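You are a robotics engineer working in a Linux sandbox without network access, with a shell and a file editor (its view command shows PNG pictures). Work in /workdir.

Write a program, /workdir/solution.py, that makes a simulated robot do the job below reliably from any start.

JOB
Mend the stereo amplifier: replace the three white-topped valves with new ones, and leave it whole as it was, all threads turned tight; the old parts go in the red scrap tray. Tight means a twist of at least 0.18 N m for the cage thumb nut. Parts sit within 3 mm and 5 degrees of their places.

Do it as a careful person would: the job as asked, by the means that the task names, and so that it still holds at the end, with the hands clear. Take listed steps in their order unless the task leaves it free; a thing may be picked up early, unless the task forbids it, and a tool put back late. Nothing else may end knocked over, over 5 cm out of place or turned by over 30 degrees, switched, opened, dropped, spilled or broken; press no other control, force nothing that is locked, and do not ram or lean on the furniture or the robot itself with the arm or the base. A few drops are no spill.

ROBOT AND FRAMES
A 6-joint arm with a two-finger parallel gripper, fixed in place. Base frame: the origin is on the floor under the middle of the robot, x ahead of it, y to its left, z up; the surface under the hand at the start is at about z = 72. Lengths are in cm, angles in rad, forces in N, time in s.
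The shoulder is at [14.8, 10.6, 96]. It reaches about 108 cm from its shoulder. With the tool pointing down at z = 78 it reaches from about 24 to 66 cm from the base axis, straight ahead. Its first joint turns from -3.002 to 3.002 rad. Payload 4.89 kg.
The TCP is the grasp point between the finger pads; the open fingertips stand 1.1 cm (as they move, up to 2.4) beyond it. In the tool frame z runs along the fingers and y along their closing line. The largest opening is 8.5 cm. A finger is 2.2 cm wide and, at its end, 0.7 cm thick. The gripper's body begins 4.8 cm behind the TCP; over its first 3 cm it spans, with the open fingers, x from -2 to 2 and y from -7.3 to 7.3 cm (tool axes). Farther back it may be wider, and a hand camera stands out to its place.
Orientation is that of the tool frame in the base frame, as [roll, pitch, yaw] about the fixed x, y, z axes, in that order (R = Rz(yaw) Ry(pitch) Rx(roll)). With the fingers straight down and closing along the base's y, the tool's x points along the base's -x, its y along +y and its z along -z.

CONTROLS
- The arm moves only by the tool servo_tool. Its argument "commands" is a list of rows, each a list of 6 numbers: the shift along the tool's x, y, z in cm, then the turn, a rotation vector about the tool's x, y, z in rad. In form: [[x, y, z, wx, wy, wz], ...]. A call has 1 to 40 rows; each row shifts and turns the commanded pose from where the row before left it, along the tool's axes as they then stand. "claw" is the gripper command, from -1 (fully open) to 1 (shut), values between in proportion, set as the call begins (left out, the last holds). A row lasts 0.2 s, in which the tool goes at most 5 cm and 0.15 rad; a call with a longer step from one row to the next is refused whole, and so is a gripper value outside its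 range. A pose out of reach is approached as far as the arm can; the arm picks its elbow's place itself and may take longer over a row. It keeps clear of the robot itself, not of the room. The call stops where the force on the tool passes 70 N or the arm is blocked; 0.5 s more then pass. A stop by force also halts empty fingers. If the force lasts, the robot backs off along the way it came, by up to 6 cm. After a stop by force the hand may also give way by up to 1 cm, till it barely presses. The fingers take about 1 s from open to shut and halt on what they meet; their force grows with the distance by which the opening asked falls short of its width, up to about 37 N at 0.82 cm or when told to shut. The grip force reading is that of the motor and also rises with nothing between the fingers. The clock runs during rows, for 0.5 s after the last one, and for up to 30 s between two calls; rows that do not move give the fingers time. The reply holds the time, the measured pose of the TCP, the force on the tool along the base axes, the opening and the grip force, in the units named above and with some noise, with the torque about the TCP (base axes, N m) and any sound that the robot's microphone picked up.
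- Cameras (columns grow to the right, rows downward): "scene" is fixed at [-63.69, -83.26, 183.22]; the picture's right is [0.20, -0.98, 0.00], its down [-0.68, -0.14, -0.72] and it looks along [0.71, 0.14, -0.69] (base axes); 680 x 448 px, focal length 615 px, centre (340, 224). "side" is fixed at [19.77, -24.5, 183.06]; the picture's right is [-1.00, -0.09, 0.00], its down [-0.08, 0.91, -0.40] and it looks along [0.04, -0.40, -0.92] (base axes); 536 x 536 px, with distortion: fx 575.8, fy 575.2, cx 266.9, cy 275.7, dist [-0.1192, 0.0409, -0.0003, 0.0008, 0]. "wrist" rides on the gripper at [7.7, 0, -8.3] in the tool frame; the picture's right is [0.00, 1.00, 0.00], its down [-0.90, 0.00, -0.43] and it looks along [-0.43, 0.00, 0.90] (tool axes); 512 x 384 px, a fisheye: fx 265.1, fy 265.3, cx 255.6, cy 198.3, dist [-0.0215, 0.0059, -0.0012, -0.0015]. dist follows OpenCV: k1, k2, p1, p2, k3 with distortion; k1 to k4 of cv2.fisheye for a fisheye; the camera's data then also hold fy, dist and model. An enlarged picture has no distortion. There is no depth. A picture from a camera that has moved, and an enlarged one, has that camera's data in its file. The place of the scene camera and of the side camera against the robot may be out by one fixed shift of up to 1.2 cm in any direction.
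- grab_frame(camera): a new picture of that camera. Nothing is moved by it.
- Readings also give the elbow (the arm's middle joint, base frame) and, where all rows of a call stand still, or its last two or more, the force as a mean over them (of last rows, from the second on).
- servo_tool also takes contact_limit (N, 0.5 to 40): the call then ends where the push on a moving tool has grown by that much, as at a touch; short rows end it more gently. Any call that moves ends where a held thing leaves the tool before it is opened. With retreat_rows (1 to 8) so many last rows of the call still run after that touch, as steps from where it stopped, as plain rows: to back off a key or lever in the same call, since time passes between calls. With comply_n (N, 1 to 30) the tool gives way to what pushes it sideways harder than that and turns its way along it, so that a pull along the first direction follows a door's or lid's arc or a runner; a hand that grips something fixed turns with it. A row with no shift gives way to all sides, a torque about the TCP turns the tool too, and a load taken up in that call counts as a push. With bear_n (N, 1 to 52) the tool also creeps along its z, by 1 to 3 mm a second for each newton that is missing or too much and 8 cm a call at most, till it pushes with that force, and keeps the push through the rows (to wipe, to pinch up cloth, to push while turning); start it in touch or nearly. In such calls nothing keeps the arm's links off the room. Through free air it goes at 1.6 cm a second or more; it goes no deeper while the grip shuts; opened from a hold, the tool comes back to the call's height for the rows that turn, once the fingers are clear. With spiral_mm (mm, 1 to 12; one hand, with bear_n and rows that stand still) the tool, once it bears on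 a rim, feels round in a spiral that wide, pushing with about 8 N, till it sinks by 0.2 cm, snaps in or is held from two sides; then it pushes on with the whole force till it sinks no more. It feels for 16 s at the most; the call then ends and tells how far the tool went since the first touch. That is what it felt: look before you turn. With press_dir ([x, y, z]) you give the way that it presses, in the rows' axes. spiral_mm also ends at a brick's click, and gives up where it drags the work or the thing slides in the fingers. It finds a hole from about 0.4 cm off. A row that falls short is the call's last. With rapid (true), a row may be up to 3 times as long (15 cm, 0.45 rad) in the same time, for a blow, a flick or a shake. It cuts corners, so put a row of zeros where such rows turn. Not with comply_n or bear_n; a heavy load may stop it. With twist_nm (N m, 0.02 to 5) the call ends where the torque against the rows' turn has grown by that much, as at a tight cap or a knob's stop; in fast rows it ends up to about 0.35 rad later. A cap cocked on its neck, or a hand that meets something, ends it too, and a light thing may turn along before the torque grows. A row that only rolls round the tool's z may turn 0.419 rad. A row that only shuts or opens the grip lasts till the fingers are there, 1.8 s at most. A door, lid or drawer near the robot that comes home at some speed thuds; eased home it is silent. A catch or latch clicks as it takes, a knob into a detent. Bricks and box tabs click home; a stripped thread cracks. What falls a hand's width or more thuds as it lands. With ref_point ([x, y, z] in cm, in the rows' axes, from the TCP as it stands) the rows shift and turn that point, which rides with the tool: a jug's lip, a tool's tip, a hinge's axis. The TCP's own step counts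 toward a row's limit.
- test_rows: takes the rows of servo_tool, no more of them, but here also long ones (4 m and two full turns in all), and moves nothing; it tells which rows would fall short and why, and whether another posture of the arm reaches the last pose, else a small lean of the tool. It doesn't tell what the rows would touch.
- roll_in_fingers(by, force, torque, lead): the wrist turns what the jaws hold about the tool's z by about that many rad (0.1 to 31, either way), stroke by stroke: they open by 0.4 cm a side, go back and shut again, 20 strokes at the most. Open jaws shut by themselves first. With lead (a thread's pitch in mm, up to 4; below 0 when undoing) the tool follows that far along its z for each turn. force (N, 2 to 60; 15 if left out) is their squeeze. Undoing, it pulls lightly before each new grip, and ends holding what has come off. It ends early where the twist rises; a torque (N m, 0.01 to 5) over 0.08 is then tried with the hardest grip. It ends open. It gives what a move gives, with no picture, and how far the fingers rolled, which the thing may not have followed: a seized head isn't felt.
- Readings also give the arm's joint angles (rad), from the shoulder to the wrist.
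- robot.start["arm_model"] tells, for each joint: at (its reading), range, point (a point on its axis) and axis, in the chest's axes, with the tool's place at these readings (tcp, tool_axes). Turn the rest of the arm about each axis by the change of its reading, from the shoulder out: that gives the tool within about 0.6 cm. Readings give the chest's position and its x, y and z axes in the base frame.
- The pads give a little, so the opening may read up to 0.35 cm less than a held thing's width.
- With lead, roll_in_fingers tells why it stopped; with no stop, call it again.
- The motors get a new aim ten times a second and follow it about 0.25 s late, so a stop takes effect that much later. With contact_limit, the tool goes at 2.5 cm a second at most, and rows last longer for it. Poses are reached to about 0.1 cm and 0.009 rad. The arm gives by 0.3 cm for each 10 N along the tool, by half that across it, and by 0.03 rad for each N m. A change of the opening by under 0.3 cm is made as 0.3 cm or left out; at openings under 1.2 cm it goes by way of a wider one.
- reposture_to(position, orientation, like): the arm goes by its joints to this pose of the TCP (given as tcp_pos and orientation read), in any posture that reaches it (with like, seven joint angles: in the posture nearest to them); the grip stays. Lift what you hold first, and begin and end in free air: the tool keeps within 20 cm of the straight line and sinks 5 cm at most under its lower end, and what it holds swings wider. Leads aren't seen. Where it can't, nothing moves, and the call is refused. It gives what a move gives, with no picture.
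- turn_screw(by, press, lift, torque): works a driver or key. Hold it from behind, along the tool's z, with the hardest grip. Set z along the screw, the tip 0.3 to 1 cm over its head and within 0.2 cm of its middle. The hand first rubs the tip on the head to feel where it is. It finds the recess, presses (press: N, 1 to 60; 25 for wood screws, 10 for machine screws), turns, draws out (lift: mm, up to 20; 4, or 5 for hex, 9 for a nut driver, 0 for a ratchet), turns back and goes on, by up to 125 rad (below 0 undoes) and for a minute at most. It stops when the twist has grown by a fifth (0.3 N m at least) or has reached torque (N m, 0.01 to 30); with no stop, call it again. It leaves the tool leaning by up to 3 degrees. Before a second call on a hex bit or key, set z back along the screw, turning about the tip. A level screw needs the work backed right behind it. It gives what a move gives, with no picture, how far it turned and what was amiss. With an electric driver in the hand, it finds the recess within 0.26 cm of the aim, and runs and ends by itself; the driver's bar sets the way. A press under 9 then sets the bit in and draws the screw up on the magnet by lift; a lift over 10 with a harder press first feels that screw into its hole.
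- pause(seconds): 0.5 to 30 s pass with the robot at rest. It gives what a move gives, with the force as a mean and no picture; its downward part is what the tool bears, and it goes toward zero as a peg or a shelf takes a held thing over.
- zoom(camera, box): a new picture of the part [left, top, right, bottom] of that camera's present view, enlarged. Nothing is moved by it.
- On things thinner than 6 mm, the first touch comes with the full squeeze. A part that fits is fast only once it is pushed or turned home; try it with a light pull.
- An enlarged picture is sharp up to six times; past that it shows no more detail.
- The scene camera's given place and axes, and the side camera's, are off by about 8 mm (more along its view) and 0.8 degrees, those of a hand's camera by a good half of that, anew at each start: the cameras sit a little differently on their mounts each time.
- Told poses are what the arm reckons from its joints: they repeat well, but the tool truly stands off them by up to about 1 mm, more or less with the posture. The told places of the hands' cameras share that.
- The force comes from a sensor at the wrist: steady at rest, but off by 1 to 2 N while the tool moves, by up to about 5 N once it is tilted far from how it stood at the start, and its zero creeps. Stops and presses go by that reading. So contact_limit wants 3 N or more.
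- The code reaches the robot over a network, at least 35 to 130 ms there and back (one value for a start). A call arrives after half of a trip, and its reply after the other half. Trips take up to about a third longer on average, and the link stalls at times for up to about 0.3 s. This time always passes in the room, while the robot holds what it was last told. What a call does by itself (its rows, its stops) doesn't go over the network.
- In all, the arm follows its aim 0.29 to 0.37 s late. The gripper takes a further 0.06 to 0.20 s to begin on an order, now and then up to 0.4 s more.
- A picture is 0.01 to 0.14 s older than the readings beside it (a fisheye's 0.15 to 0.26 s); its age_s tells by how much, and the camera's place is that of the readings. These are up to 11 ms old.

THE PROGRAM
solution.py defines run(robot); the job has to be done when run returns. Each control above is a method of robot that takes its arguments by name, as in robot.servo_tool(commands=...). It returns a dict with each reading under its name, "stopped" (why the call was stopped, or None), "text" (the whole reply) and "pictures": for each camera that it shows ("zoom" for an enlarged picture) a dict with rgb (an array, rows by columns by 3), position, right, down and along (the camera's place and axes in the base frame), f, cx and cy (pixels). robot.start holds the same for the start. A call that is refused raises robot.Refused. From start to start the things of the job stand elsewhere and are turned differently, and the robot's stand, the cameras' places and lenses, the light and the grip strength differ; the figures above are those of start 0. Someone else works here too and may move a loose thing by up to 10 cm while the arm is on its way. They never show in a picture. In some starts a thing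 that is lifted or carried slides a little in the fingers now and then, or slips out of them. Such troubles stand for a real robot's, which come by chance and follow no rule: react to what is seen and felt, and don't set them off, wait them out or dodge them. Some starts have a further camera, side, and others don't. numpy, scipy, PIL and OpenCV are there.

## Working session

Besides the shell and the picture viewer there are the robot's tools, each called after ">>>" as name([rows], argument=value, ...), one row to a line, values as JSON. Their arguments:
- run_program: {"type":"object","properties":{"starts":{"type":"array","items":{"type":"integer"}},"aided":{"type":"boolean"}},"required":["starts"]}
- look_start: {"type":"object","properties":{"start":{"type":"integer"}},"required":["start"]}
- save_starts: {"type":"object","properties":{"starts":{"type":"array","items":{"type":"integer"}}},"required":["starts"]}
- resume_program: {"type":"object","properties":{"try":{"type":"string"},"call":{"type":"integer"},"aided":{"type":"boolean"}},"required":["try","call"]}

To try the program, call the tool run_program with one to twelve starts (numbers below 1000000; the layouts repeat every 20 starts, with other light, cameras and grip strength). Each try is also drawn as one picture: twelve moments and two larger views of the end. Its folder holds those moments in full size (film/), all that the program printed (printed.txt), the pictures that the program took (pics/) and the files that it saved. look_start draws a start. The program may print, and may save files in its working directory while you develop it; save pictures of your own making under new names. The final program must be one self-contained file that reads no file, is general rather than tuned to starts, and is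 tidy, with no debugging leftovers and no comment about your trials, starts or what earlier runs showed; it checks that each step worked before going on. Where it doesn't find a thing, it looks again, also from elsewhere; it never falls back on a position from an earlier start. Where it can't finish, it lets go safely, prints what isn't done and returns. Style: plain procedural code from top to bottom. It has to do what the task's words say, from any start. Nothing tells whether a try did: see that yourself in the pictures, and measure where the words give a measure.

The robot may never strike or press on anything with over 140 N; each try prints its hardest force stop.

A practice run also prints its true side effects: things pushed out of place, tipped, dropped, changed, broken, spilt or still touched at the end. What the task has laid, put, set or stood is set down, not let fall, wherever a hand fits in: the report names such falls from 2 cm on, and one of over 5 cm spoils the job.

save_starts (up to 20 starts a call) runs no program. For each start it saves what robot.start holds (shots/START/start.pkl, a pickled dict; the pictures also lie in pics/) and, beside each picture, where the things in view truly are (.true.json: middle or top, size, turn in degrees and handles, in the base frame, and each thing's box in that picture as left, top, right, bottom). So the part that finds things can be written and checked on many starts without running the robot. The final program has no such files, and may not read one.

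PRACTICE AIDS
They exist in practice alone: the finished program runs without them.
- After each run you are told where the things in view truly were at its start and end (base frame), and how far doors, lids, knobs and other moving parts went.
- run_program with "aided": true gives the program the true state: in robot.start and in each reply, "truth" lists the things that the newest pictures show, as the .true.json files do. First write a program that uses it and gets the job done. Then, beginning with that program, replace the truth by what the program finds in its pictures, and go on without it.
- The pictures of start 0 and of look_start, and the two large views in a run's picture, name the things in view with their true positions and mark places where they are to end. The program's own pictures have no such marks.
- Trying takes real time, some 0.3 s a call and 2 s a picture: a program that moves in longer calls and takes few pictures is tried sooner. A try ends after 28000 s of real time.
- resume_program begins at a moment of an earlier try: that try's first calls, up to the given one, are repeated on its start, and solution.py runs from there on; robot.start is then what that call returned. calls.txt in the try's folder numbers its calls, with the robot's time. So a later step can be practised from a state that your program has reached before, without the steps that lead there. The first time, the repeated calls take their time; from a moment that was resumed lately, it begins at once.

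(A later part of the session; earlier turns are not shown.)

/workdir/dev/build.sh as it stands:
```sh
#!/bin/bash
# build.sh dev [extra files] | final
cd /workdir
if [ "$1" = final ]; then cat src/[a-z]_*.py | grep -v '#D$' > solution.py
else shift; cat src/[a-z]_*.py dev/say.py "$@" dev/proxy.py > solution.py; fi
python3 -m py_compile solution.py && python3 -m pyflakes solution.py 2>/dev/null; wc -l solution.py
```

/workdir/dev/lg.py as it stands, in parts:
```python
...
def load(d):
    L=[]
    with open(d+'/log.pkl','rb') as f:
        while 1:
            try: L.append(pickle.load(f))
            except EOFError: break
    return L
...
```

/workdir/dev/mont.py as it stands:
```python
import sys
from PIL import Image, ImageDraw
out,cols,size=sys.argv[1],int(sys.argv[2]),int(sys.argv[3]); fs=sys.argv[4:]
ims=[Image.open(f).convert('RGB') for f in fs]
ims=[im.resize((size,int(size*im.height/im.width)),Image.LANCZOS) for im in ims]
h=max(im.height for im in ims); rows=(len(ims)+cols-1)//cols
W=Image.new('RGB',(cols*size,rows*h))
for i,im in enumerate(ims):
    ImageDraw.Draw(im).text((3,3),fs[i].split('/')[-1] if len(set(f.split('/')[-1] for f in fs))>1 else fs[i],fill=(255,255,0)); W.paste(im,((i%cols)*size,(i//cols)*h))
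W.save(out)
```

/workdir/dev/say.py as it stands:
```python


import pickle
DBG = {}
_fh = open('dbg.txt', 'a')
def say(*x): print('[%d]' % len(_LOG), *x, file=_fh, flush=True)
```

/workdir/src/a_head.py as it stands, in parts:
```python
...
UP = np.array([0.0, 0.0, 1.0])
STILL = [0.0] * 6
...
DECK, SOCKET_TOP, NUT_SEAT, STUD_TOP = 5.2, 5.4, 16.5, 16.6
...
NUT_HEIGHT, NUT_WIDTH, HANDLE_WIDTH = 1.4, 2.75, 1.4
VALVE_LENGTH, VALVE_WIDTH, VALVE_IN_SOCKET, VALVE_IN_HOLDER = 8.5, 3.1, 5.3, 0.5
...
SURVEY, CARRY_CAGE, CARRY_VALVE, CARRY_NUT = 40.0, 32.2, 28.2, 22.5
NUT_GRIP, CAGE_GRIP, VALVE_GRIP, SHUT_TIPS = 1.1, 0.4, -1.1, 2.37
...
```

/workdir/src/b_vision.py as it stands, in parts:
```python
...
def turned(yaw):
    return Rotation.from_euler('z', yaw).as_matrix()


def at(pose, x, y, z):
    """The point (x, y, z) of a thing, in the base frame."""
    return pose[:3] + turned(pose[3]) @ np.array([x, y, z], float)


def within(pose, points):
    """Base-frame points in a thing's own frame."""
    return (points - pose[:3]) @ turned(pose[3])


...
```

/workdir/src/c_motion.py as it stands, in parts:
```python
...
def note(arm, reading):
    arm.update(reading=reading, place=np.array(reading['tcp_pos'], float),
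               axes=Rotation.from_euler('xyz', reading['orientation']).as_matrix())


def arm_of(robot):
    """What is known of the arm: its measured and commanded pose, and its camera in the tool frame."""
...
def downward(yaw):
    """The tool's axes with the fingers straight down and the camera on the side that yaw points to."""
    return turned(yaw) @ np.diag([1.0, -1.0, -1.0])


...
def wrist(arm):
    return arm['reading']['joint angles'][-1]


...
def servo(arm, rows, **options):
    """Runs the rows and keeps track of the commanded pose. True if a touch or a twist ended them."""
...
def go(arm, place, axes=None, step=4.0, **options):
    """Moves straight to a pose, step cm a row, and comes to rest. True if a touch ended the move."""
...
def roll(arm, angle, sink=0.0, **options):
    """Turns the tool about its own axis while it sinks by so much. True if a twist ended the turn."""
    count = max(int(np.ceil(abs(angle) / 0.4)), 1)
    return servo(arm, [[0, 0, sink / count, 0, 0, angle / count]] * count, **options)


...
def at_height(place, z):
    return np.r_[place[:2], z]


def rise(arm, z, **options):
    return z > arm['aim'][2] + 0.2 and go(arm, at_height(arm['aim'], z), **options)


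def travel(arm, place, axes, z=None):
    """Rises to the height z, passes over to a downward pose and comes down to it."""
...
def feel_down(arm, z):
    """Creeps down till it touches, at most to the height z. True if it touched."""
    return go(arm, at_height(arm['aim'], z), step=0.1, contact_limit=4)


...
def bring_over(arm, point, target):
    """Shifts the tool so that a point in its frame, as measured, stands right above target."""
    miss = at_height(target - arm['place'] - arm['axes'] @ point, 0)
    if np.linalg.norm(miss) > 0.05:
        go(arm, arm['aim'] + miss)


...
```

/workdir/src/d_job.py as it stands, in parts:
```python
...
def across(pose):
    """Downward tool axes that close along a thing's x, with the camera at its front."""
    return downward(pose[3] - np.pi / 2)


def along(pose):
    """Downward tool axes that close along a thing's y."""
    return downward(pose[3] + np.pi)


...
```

```bash
cd /workdir && grep -h "mount\|bench {" runs/013_start0/dbg.txt | cut -c1-420; cat > dev/res.py <<'E'


def resumed(robot, mount, held=None):
    r = robot.grab_frame(camera='wrist')
    st = dict(robot.start); st['pictures'] = r['pictures']; st['arm_model'] = {'point': [[6, 0, 0]]}
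    if st.get('tcp_pos') is None: st.update({k: v for k, v in robot.servo_tool(commands=[STILL]).items() if k != 'pictures'})
    robot.start = st
    arm = arm_of(robot); arm['mount'] = np.array(mount); arm['held'] = held
    return arm
def last(arm): return ' | '.join(l[:130] for l in arm['reading']['text'].split('\n') if l and not l.startswith(('time','tcp_pos','orientation','force','torque','width','finger_force','joint angles','elbow','joints allow','chest','mean force')))
E
cat > dev/e13.py <<'E'


def run(robot):
    arm = resumed(robot, np.zeros(6), NUT_WIDTH)
    amp = np.array([22.577, -60.792, 74.71, -2.357]); seat = at(amp, -10.8, 0, NUT_SEAT); start = seat[2] + NUT_GRIP + .6
    travel(arm, at_height(seat, amp[2] + CARRY_NUT), across(amp))
    for mode in 'AB':
        for off in ((.1, 0), (0, -.12), (-.15, .15), (.3, 0), (0, .3)):
            go(arm, at_height(seat, start + 1.6)); roll(arm, 1 - wrist(arm))
            bring_over(arm, np.zeros(3), seat + turned(amp[3]) @ [*off, 0])
            feel_down(arm, start - .7); z0 = arm['place'][2] - start; t0 = arm['reading']['time']
            if mode == 'A': r = robot.servo_tool(commands=[STILL] * 3, bear_n=10, spiral_mm=4)
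            else: r = robot.servo_tool(commands=[[0, 0, 0, 0, 0, -.15]] * 20, bear_n=10, comply_n=2)
            note(arm, r); arm.update(aim=arm['place'], aim_axes=arm['axes'])
            n = min([t for t in r['truth'] if 'nut' in t['name']] if isinstance(r['truth'], list) else [t for t in r['truth']['things'] if 'nut' in t['name']], key=lambda t: np.linalg.norm(np.array(t['centre']) - seat))
            say(mode, off, 'z0', round(z0, 2), 'z', round(arm['place'][2] - start, 2), 'xy', within(amp, arm['place'])[:2].round(2), 'lean', arm['axes'][:2, 2].round(3), 'F', r['force'], 'dt', round(r['time'] - t0, 1), 'nutz', n['centre'][2], n.get('tilt'), last(arm))
            go(arm, arm['aim']); e = arm['place'] - arm['aim']
            say('   after still', e.round(2), arm['reading']['force'])
            if rise(arm, start + 1.6, step=.2, contact_limit=8):
                say('   caught'); roll(arm, -2); rise(arm, start + 1.6, step=.2, contact_limit=8)
            go(arm, arm['aim'], downward(np.arctan2(arm['axes'][1, 0], arm['axes'][0, 0])))
E
dev/build.sh dev dev/res.py dev/e13.py
```

```text
[30] mount [ 0.003 -0.006 -0.006 -0.303 -0.325 -0.313] miss [0.004 0.004 0.013 0.015 0.021 0.029 0.02  0.005] span 21.578 board 74.71000000000001
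[43] bench {'amp': [22.577, -60.792, 74.71, -2.357], 'tray': [9.691, -90.202, 74.71, -2.342], 'holder': [51.102, -48.629, 74.71, -2.393], 'cage': [39.571, -36.767, 74.71, -2.357], 'nuts': [[19.406, -49.829, 74.71, -2.357], [11.62, -57.6, 74.71, -2.357]], 'lanes': [5.0, 0.0, -5.0], 'spares': [-5.5, 0.0, 5.5]}
1130 solution.py
```

>>> resume_program(try="013_start0", call=342, aided=true)

```text
start 0: the program ran to its end; ended at 853 s after 92 calls; force stops 0; side effects: va nut is still touched; picture: runs/014_start0/film.png
truly, at the start (base frame, cm): valve cage middle [22.6, -60.8, 86.4], turned -135.0 degrees; mirror-topped valve middle [55.2, -44.5, 79.6], turned -135.0 degrees; mirror-topped valve middle [51.3, -48.4, 79.6], turned -135.0 degrees; mirror-topped valve middle [21.0, -62.4, 84.4], turned -135.0 degrees; mirror-topped valve middle [47.4, -52.3, 79.6], turned -135.0 degrees; cage thumb nut middle [30.3, -53.2, 90.6], turned -135.0 degrees; cage thumb nut middle [15.0, -68.4, 90.6], turned -135.0 degrees; white-topped valve middle [27.5, -55.9, 84.4], turned -135.0 degrees; white-topped valve middle [24.3, -59.2, 84.4], turned -135.0 degrees; white-topped valve middle [17.8, -65.7, 84.4], turned -135.0 degrees; scrap top [9.6, -90.2, 75.2], turned -135.0 degrees; blue lead plug middle [68.4, -33.4, 72.7], turned 137.0 degrees; teal band t-shirt middle [69.3, -8.4, 75.1], its own corners (two of the hem, then the upper outer ends) [[64.6, -13.2, 72.2], [68.4, -8.8, 72.1], [78.6, -12.9, 72.1], [60.2, -6.9, 72.1]], the middle of its top edge [77.1, -1.9, 72.2], 21% lying open; blue lead plug middle [73.3, -38.4, 72.7], turned -46.0 degrees; blue jack lead middle [81.7, -25.2, 72.4]
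truly, at the end (base frame, cm): valve cage middle [22.7, -60.8, 86.4], turned -135.0 degrees; mirror-topped valve middle [27.5, -55.9, 84.3], turned -133.0 degrees; mirror-topped valve middle [24.2, -59.2, 84.4], turned -133.0 degrees; mirror-topped valve middle [21.0, -62.4, 84.4], turned -135.0 degrees; mirror-topped valve middle [17.8, -65.7, 84.4], turned -133.0 degrees; cage thumb nut middle [30.3, -53.1, 93.5], turned -179.0 degrees; cage thumb nut middle [11.7, -57.7, 75.5], turned -124.0 degrees; white-topped valve middle [6.4, -94.1, 76.8], turned 46.0 degrees; white-topped valve middle [9.7, -90.4, 76.8], turned 45.0 degrees; white-topped valve middle [13.2, -86.7, 76.8], turned 45.0 degrees; scrap top [9.6, -90.2, 75.2], turned -135.0 degrees; stereo amplifier middle [25.1, -63.3, 83.1], turned -135.0 degrees; beige repair board middle [24.8, -62.9, 74.0], turned -135.0 degrees; leaflet middle [48.1, -82.7, 85.3], turned -137.0 degrees
truly, parts that move: badge press plunger slides from 0 (shut) to 31 (open) mm: -0 at the start, -0 to -0 on the way, -0 at the end; badge die slide slides from 0 (shut) to 100 (open) mm: 0 at the start, 0 to 0 on the way, 0 at the end
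```

```bash
cd /workdir && cat runs/014_start0/dbg.txt | cut -c1-330
```

```text
[8] A (0.1, 0) z0 -0.02 z -0.05 xy [-10.71  -0.04] lean [ 0.002 -0.01 ] F [0.5, -0.5, -0.9] dt 5.3 nutz 91.2 0 the tool went since the first touch: [-0.01, 0.01, -0.03] | stopped in row 3: it sank and bears again, or is held from two sides; the commanded pose is now the measured one
[9]    after still [0. 0. 0.] [0.4, -0.3, -1.1]
[10]    caught
[18] A (0, -0.12) z0 0.82 z -0.04 xy [-10.86  -0.02] lean [0.003 0.001] F [-0.2, -0.2, -1.1] dt 3.2 nutz 91.2 0 the tool went since the first touch: [0.14, -0.03, -0.88] | stopped in row 3: it sank and bears again, or is held from two sides; the commanded pose is now the measured one
[19]    after still [0. 0. 0.] [-0.4, 0.0, -1.5]
[20]    caught
[28] A (-0.15, 0.15) z0 0.84 z -0.06 xy [-10.86  -0.04] lean [-0.003 -0.001] F [-0.3, -0.2, -0.1] dt 4.0 nutz 91.2 0 the tool went since the first touch: [-0.15, 0.02, -0.9] | stopped in row 3: it sank and bears again, or is held from two sides; the commanded pose is now the measured one
[29]    after still [0. 0. 0.] [0.0, -0.3, -0.8]
[30]    caught
[38] A (0.3, 0) z0 0.94 z 0.01 xy [-1.086e+01 -1.000e-02] lean [-0.001  0.001] F [-0.1, 0.0, -0.4] dt 6.4 nutz 91.2 0 the tool went since the first touch: [0.28, 0.27, -0.92] | stopped in row 3: it sank and bears again, or is held from two sides; the commanded pose is now the measured one
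[39]    after still [0. 0. 0.] [-0.3, 0.0, -0.8]
[40]    caught
[48] A (0, 0.3) z0 0.92 z 0.0 xy [-1.086e+01 -1.000e-02] lean [-0.006 -0.004] F [-0.3, 0.2, -0.1] dt 5.9 nutz 91.2 0 the tool went since the first touch: [-0.2, 0.26, -0.93] | stopped in row 3: it sank and bears again, or is held from two sides; the commanded pose is now the measured one
[49]    after still [0.   0.01 0.  ] [-0.1, 0.2, -1.2]
[50]    caught
[58] B (0.1, 0) z0 0.92 z -0.72 xy [-11.03   0.02] lean [0.001 0.002] F [-0.3, 3.6, 9.3] dt 4.6 nutz 91.2 0 
[59]    after still [0. 0. 0.] [-0.2, 3.2, 9.4]
[66] B (0, -0.12) z0 0.17 z 0.17 xy [-10.9    0.15] lean [0.001 0.002] F [1.8, 1.5, 8.4] dt 4.6 nutz 92.1 1 
[67]    after still [-0.01 -0.01  0.  ] [1.9, 1.7, 8.3]
[74] B (-0.15, 0.15) z0 0.15 z 0.11 xy [-11.02  -0.15] lean [-0.012 -0.011] F [-2.7, -1.3, 9.3] dt 4.6 nutz 92.1 1 
[75]    after still [0.01 0.01 0.  ] [-2.2, -1.1, 8.9]
[82] B (0.3, 0) z0 0.07 z -0.74 xy [-11.18   0.05] lean [0.001 0.002] F [0.7, 4.2, 8.0] dt 4.7 nutz 91.2 0 
[83]    after still [0. 0. 0.] [0.8, 5.0, 8.4]
[90] B (0, 0.3) z0 0.18 z -0.37 xy [-11.24  -0.  ] lean [ 0.001 -0.001] F [-0.5, -2.2, -1.8] dt 4.7 nutz 91.6 1 
[91]    after still [0. 0. 0.] [-0.7, -2.4, -1.5]
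```

```bash
cd /workdir && grep -h "valve touch\|cage touch\|STEP" runs/013_start0/dbg.txt | tr '\n' ';' | cut -c1-900
cat > dev/e14.py <<'E'


def tr(r, word, p):
    T = r['truth'] if isinstance(r['truth'], list) else r['truth']['things']
    return min([t for t in T if word in t['name']], key=lambda t: np.linalg.norm(np.array(t['centre']) - p))
def run(robot):
    arm = resumed(robot, np.zeros(6), VALVE_WIDTH)
    amp = np.array([22.577, -60.792, 74.71, -2.357]); home = at(amp, 6.9, 0, 12.7)
    go(arm, home + 5 * UP, along(amp))
    for off in ((.25, 0), (0, -.3), (-.35, 0), (.5, 0), (-.65, 0)):
        go(arm, at_height(home, home[2] + 1.6), along(amp))
        bring_over(arm, 7.4 * UP, home + turned(amp[3]) @ [*off, 0])
        feel_down(arm, home[2]); z0 = arm['place'][2] - home[2]; t0 = arm['reading']['time']
        r = robot.servo_tool(commands=[STILL] * 3, bear_n=25, spiral_mm=7)
        note(arm, r); arm.update(aim=arm['place'], aim_axes=arm['axes']); n = tr(r, 'mirror', home - 3 * UP)
        say(off, 'z0', round(z0, 2), 'z', round(arm['place'][2] - home[2], 2), 'xy', within(amp, arm['place'])[:2].round(2), 'lean', arm['axes'][:2, 2].round(3), 'F', r['force'], 'dt', round(r['time'] - t0, 1), 'v', within(amp, np.array(n['centre'])).round(2), n.get('tilt'), last(arm))
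        rise(arm, home[2] + 2.5, step=.2); n = tr(arm['reading'], 'mirror', home - 3 * UP); say('   up', n['centre'][2] - arm['place'][2], n.get('tilt'), last(arm))
E
dev/build.sh dev dev/res.py dev/e14.py; python3 dev/lg.py runs/013_start0 234 242 | cut -c1-150
```

```text
[1] STEP survey_bench () 0.0;[43] STEP remove_nut (0,) 51.6;[87] STEP remove_nut (1,) 155.5;[130] STEP remove_cage () 254.8;[145] STEP find_worn_valves () 291.8;[153] STEP scrap_valve (-6.9,) 299.1;[175] STEP scrap_valve (-2.3,) 342.8;[197] STEP scrap_valve (6.9,) 384.5;[219] STEP fit_valve (6.9,) 426.6;[238] valve touch True 0.66 [-0.   -0.    7.44];[248] STEP fit_valve (-2.3,) 478.6;[267] valve touch True 0.72 [-0.07 -0.    7.43];[277] STEP fit_valve (-6.9,) 529.5;[296] valve touch True 0.72 [-0.01  0.    7.45];[305] STEP fit_cage () 578.5;[329] cage touch True 0.04;[331] STEP fit_nut (0,) 640.8;[396] STEP fit_nut (0,) 757.0;[464] STEP fit_nut (0,) 883.4;[547] STEP fit_nut (1,) 1032.6;
1126 solution.py
234 t455.6 [ 6.94  0.   93.43] F[-0.3, -0.6, -0.3] Tz0.0 w3.08 q0.76 5  travel:384<fit_valve:1002<persist:1027 
235 t458.6 [ 6.91  0.   89.43] F[0.3, -0.3, -1.3] Tz0.0 w3.08 q0.76 12 {'contact_limit': 6} lower:397<fit_valve:1004<persist:1027 
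236 t459.9 [ 6.91  0.   89.44] F[0.0, -0.2, -1.0] Tz0.0 w3.08 q0.76 3  bring_over:427<fit_valve:1006<persist:1027 
237 t463.8 [ 6.9  -0.01 88.07] F[0.5, -0.6, -0.4] Tz0.0 w3.08 q0.76 22 {'contact_limit': 4} feel_down:403<fit_valve:1007<persist:1027 stopped in row 1
238 t465.3 [ 6.9  -0.01 88.06] F[0.0, -0.2, 3.5] Tz0.0 w3.08 q0.76 4  press_home:979<fit_valve:1009<persist:1027 
239 t466.8 [ 6.89 -0.02 88.02] F[0.1, 0.3, 5.9] Tz0.0 w3.08 q0.76 4  press_home:979<fit_valve:1009<persist:1027 
240 t468.2 [ 6.91  0.01 87.97] F[0.4, 1.6, 9.4] Tz-0.01 w3.08 q0.76 4  press_home:979<fit_valve:1009<persist:1027 
241 t469.7 [ 6.9   0.   87.84] F[0.3, 1.1, 12.0] Tz-0.02 w3.08 q0.76 4  press_home:979<fit_valve:1009<persist:1027 
```

>>> resume_program(try="013_start0", call=234, aided=true)

```text
start 0: the program ran to its end; ended at 545 s after 27 calls; force stops 0; side effects: va valve is still touched; picture: runs/015_start0/film.png
truly, at the start (base frame, cm): valve cage middle [22.6, -60.8, 86.4], turned -135.0 degrees; mirror-topped valve middle [55.2, -44.5, 79.6], turned -135.0 degrees; mirror-topped valve middle [51.3, -48.4, 79.6], turned -135.0 degrees; mirror-topped valve middle [21.0, -62.4, 84.4], turned -135.0 degrees; mirror-topped valve middle [47.4, -52.3, 79.6], turned -135.0 degrees; cage thumb nut middle [30.3, -53.2, 90.6], turned -135.0 degrees; cage thumb nut middle [15.0, -68.4, 90.6], turned -135.0 degrees; white-topped valve middle [27.5, -55.9, 84.4], turned -135.0 degrees; white-topped valve middle [24.3, -59.2, 84.4], turned -135.0 degrees; white-topped valve middle [17.8, -65.7, 84.4], turned -135.0 degrees; scrap top [9.6, -90.2, 75.2], turned -135.0 degrees; blue lead plug middle [68.4, -33.4, 72.7], turned 137.0 degrees; teal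 band t-shirt middle [69.3, -8.4, 75.1], its own corners (two of the hem, then the upper outer ends) [[64.6, -13.2, 72.2], [68.4, -8.8, 72.1], [78.6, -12.9, 72.1], [60.2, -6.9, 72.1]], the middle of its top edge [77.1, -1.9, 72.2], 21% lying open; blue lead plug middle [73.3, -38.4, 72.7], turned -46.0 degrees; blue jack lead middle [81.7, -25.2, 72.4]
truly, at the end (base frame, cm): valve cage middle [39.7, -36.8, 81.2], turned -135.0 degrees; mirror-topped valve middle [55.2, -44.5, 79.6], turned -135.0 degrees; mirror-topped valve middle [51.3, -48.4, 79.6], turned -135.0 degrees; mirror-topped valve middle [21.0, -62.4, 84.4], turned -135.0 degrees; mirror-topped valve middle [17.8, -65.6, 87.0], turned -131.0 degrees; cage thumb nut middle [19.4, -49.9, 75.5], turned -139.0 degrees; cage thumb nut middle [11.7, -57.7, 75.5], turned -124.0 degrees; white-topped valve middle [6.4, -94.1, 76.8], turned 46.0 degrees; white-topped valve middle [9.7, -90.4, 76.8], turned 45.0 degrees; white-topped valve middle [13.2, -86.7, 76.8], turned 45.0 degrees; scrap top [9.6, -90.2, 75.2], turned -135.0 degrees; stereo amplifier middle [25.1, -63.3, 83.1], turned -135.0 degrees; beige repair board middle [24.8, -62.9, 74.0], turned -135.0 degrees; red scrap tray middle [9.6, -90.2, 76.5], turned -135.0 degrees; leaflet middle [48.1, -82.7, 85.3], turned -137.0 degrees
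truly, parts that move: badge press plunger slides from 0 (shut) to 31 (open) mm: -0 at the start, -0 to -0 on the way, -0 at the end; badge die slide slides from 0 (shut) to 100 (open) mm: 0 at the start, 0 to 0 on the way, 0 at the end
```

```bash
cd /workdir && cat runs/015_start0/dbg.txt | cut -c1-380
```

```text
[7] (0.25, 0) z0 0.73 z 0.03 xy [7.06 0.08] lean [0.003 0.008] F [-0.6, -0.9, -0.2] dt 5.2 v [6.99 0.1  9.69] 2 the tool went since the first touch: [0.17, 0.07, -0.69] | heard: snap | stopped in row 3: it sank and bears again, or is held from two sides; the commanded pose is now the measured one
[8]    up -3.0600000000000023 2 heard: pop
[12] (0, -0.3) z0 0.71 z -0.03 xy [6.97 0.02] lean [0.007 0.006] F [-0.7, -1.0, -0.5] dt 5.6 v [6.92 0.03 9.69] 0 the tool went since the first touch: [0.19, -0.2, -0.72] | heard: snap | stopped in row 3: it sank and bears again, or is held from two sides; the commanded pose is now the measured one
[13]    up -3.030000000000001 0 heard: pop
[17] (-0.35, 0) z0 0.65 z -0.03 xy [6.88 0.01] lean [0.007 0.006] F [-1.1, 0.2, 0.4] dt 5.6 v [6.85 0.1  9.69] 0 the tool went since the first touch: [-0.24, -0.21, -0.72] | heard: snap | stopped in row 3: it sank and bears again, or is held from two sides; the commanded pose is now the measured one
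[18]    up -2.960000000000008 0 heard: pop
[22] (0.5, 0) z0 0.66 z -0.07 xy [6.93 0.01] lean [-0.003 -0.004] F [-0.3, 0.0, 0.4] dt 10.5 v [6.92 0.03 9.69] 0 the tool went since the first touch: [0.29, 0.4, -0.72] | heard: snap | stopped in row 3: it sank and bears again, or is held from two sides; the commanded pose is now the measured one
[23]    up -3.0 0 heard: pop
[27] (-0.65, 0) z0 0.61 z -0.08 xy [ 6.76 -0.04] lean [-0.    -0.005] F [-0.9, -1.3, 0.7] dt 14.5 v [6.78 0.03 9.69] 1 the tool went since the first touch: [-0.44, -0.31, -0.69] | heard: snap | stopped in row 3: it sank and bears again, or is held from two sides; the commanded pose is now the measured one
[28]    up -2.9399999999999977 1 heard: pop
```

```bash
cd /workdir
cat dev/slips.py | head -30; python3 dev/slips.py runs/013_start{13,4,0,6} runs/009_start13 | cut -c1-170 | head -50; python3 dev/lg.py runs/013_start13 416 419 | cut -c1-140
```

```text
import sys; sys.path.insert(0,'dev')
from lg import *
def slips(d,thr=.17):
    L=load(d); loc=locf(d); last=None
    for i,e in enumerate(L):
        if e['tcp_pos'] is None or 'truth' not in e: continue
        if e['finger_force']<15 or e['width']<.5: last=None; continue
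        R=Rot.from_euler('xyz',e['orientation']).as_matrix(); p=np.array(e['tcp_pos'])
        c=[(R.T@(np.array(t['centre'])-p),t) for t in e['truth'] if 'centre' in t and ('valve' in t['name'] or 'nut' in t['name']) and (('cage'==t['name'][-4:])==(e['width']<2))]
        c=[q for q in c if np.hypot(*q[0][:2])<2.2 and abs(q[0][2])<9]
        if not c: continue
        r,t=min(c,key=lambda q:np.hypot(*q[0][:2]))
        if last is not None and np.linalg.norm(r-last)>thr: print(d[-7:],i,e['time'],t['name'],last,'->',r,'tilt',t['tilt'],'yaw',t['yaw'],e['stack'][-2:],e['force'][2],e['width'])
        last=r
if __name__=='__main__':
    for d in sys.argv[1:]: slips(d)
start13 324 630.4 valve cage [-0.01 -0.01  6.74] -> [0.04 0.01 7.4 ] tilt 0 yaw -135.0 ['fit_cage:872', 'persist:1027'] -2.1 1.4
_start4 329 654.6 valve cage [-0.09 -0.01  6.8 ] -> [-0.1  -0.01  7.11] tilt 0 yaw -135.0 ['fit_cage:872', 'persist:1027'] -2.3 1.41
_start0 164 322.9 white-topped valve [ 0.01 -0.02  3.07] -> [0.2  0.03 3.11] tilt 57 yaw 136.0 ['scrap_valve:953', 'persist:1027'] -0.6 3.08
_start6 319 603.6 valve cage [0.05 0.   6.91] -> [0.03 0.05 7.14] tilt 0 yaw -135.0 ['fit_cage:869', 'persist:1027'] -3.6 1.41
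start13 149 273.5 white-topped valve [-0.01  0.02  3.13] -> [0.18 0.03 3.25] tilt 57 yaw 135.0 ['go:40', 'lay:133'] 0.9 3.08
start13 387 653.8 cage thumb nut [-0.02 -0.04  1.91] -> [0.09 0.03 1.75] tilt 0 yaw -3.0 ['spin:42', 'screw:157'] 0.5 2.68
416 t789.3 [-16.79   3.39  90.2 ] F[0.0, 0.9, 0.0] Tz-0.01 w4.52 q-0.51 4  take_nut:736<fit_nut:785<persist:1027 
417 t791.6 [-16.8    3.37  87.7 ] F[1.1, 2.3, 1.1] Tz-0.01 w4.52 q-0.51 26 {'contact_limit': 6} take_nut:737<fit_nut:785<persist:1027 stoppe
418 t792.9 [-16.86   3.37  87.78] F[1.6, 2.0, 2.7] Tz-0.02 w6.0 q-0.51 1 {'claw': -0.4164705882352939} set_jaws:407<let_go:646<persist:1032 
```

```bash
cd /workdir && python3 - <<'E'
import pickle,cv2,glob
for s in (0,6):
    for k in (2,1,0):
        v,b=pickle.load(open(f'runs/013_start{s}/lay{k}.pkl','rb')); cv2.imwrite(f'v/l{s}{k}.png',v['rgb'][:,:,::-1])
E
ls runs/013_start13/pics | grep png | tr '\n' ' ' | cut -c1-900; python3 dev/mont.py v/a.png 4 400 v/l02.png v/l01.png v/l00.png v/l60.png runs/013_start13/pics/{168_wrist,213_wrist,414_zoom,422_zoom}.png runs/013_start13/bare.png runs/013_start0/bare.png runs/013_start6/bare.png runs/013_start4/bare.png
```

```text
000_scene.png 000_side.png 000_wrist.png 006_wrist.png 008_zoom.png 009_zoom.png 012_zoom.png 015_zoom.png 019_zoom.png 021_zoom.png 025_zoom.png 030_zoom.png 040_wrist.png 043_wrist.png 047_wrist.png 107_zoom.png 169_zoom.png 179_zoom.png 182_zoom.png 184_zoom.png 186_zoom.png 202_wrist.png 209_wrist.png 227_wrist.png 233_wrist.png 252_wrist.png 258_wrist.png 263_zoom.png 267_zoom.png 294_zoom.png 297_zoom.png 323_zoom.png 327_zoom.png 355_wrist.png 357_zoom.png 359_zoom.png 366_zoom.png 369_zoom.png 380_zoom.png 381_wrist.png 382_zoom.png 383_zoom.png 384_zoom.png 389_zoom.png 393_zoom.png 447_zoom.png 448_wrist.png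 449_zoom.png 450_zoom.png 451_zoom.png 452_zoom.png 456_wrist.png 457_zoom.png 458_zoom.png 459_zoom.png 460_zoom.png 463_wrist.png 464_zoom.png 473_zoom.png 481_zoom.png 489_zoom.png Traceback (most recent call last):
  File "/workdir/dev/mont.py", line 4, in <module>
    ims=[Image.open(f).convert('RGB') for f in fs]
         ~~~~~~~~~~^^^
    fp = builtins.open(filename, "rb")
FileNotFoundError: [Errno 2] No such file or directory: 'runs/013_start13/pics/168_wrist.png'
```

View /workdir/v/a.png

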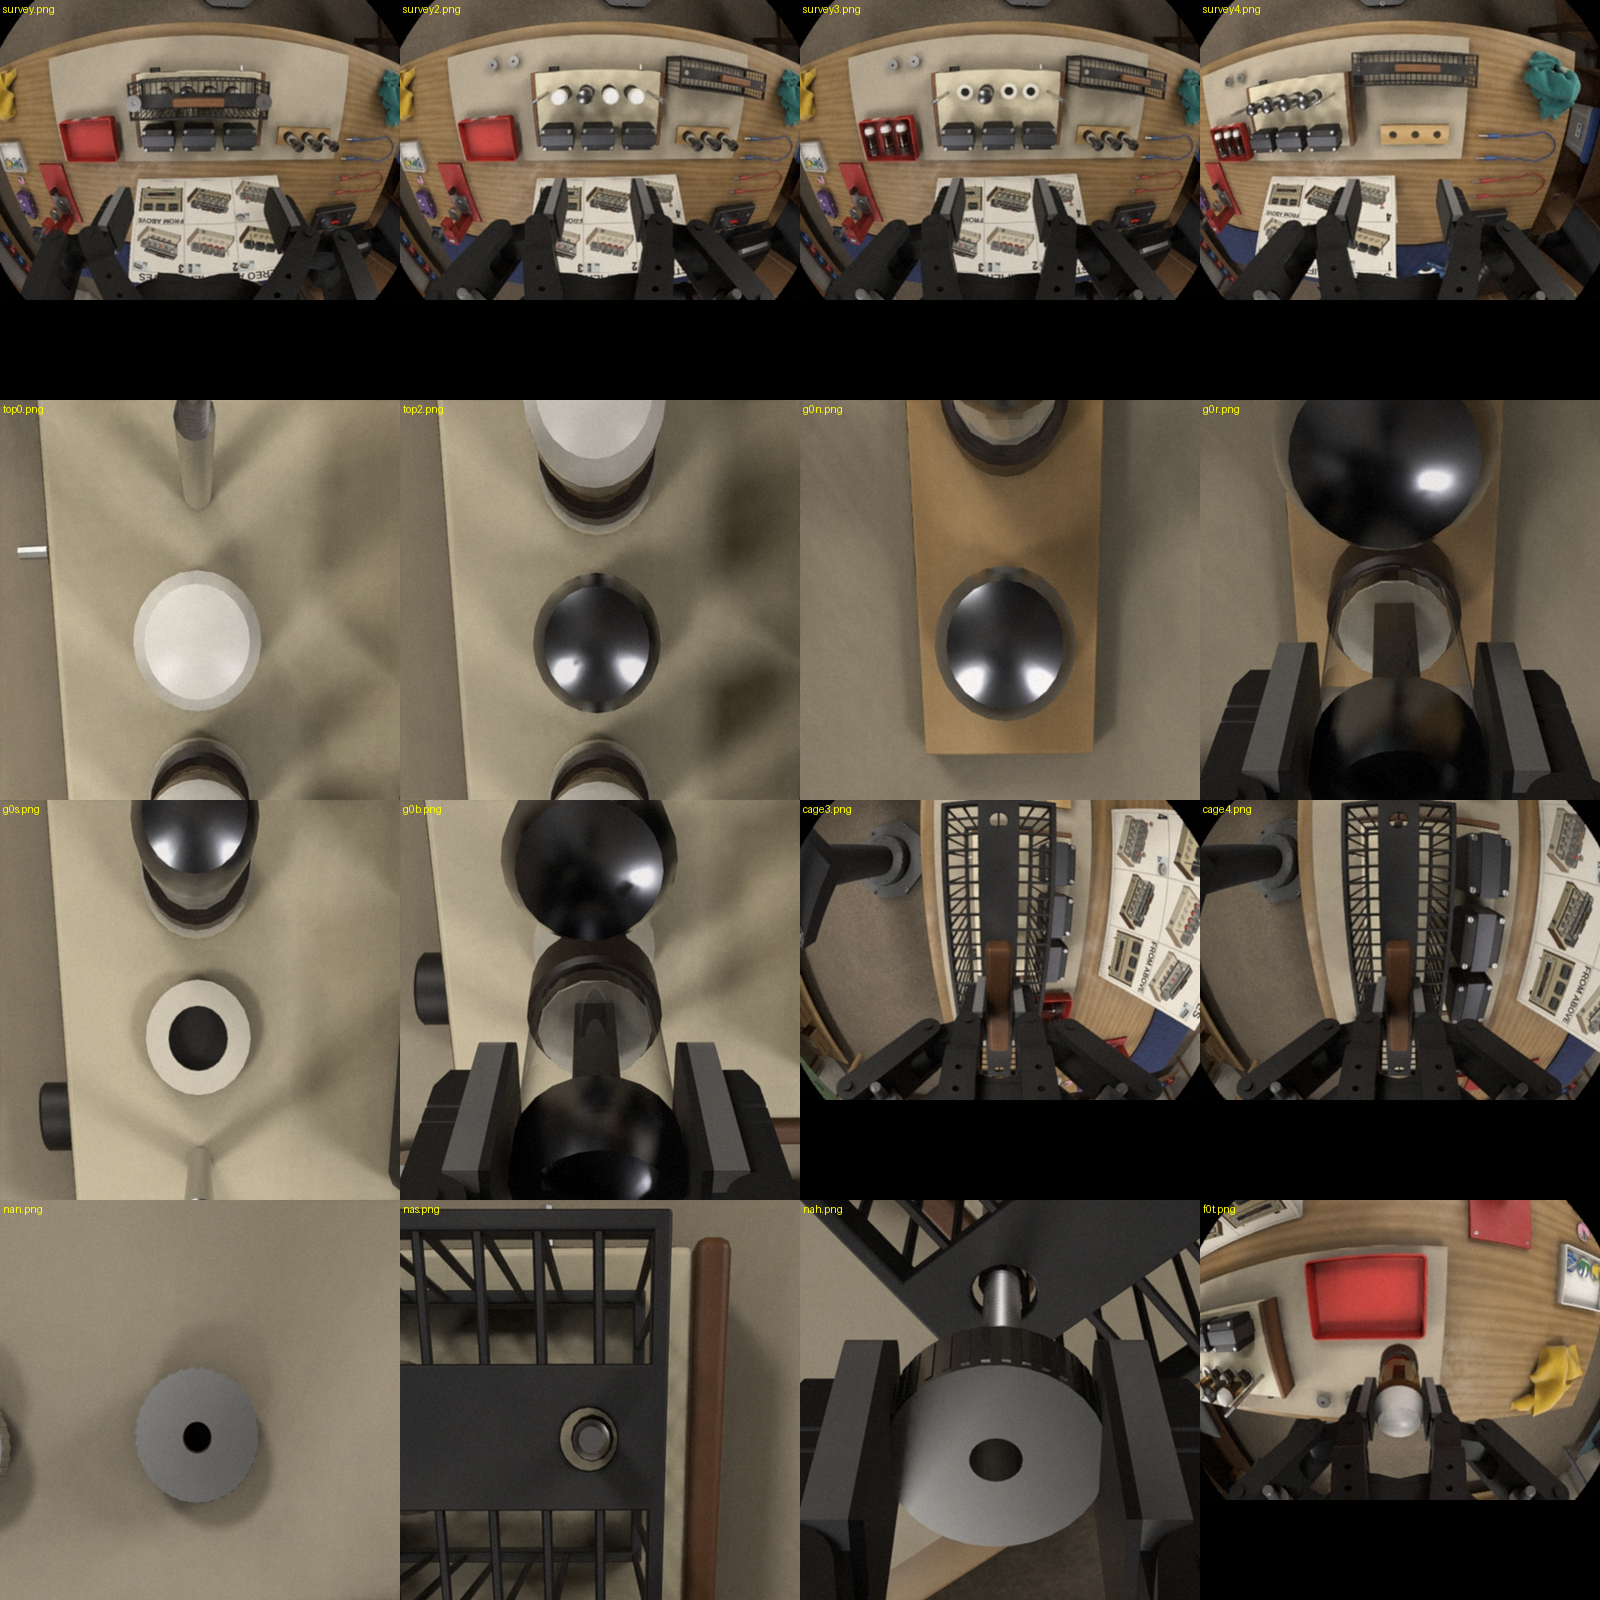

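```bash
cd /workdir && python3 dev/mont.py v/b.png 4 330 v/l02.png v/l01.png v/l00.png runs/013_start13/pics/252_wrist.png runs/013_start13/pics/{464_zoom,473_zoom}.png runs/013_start13/bare.png runs/013_start6/bare.png
```

```text
(no output)
```

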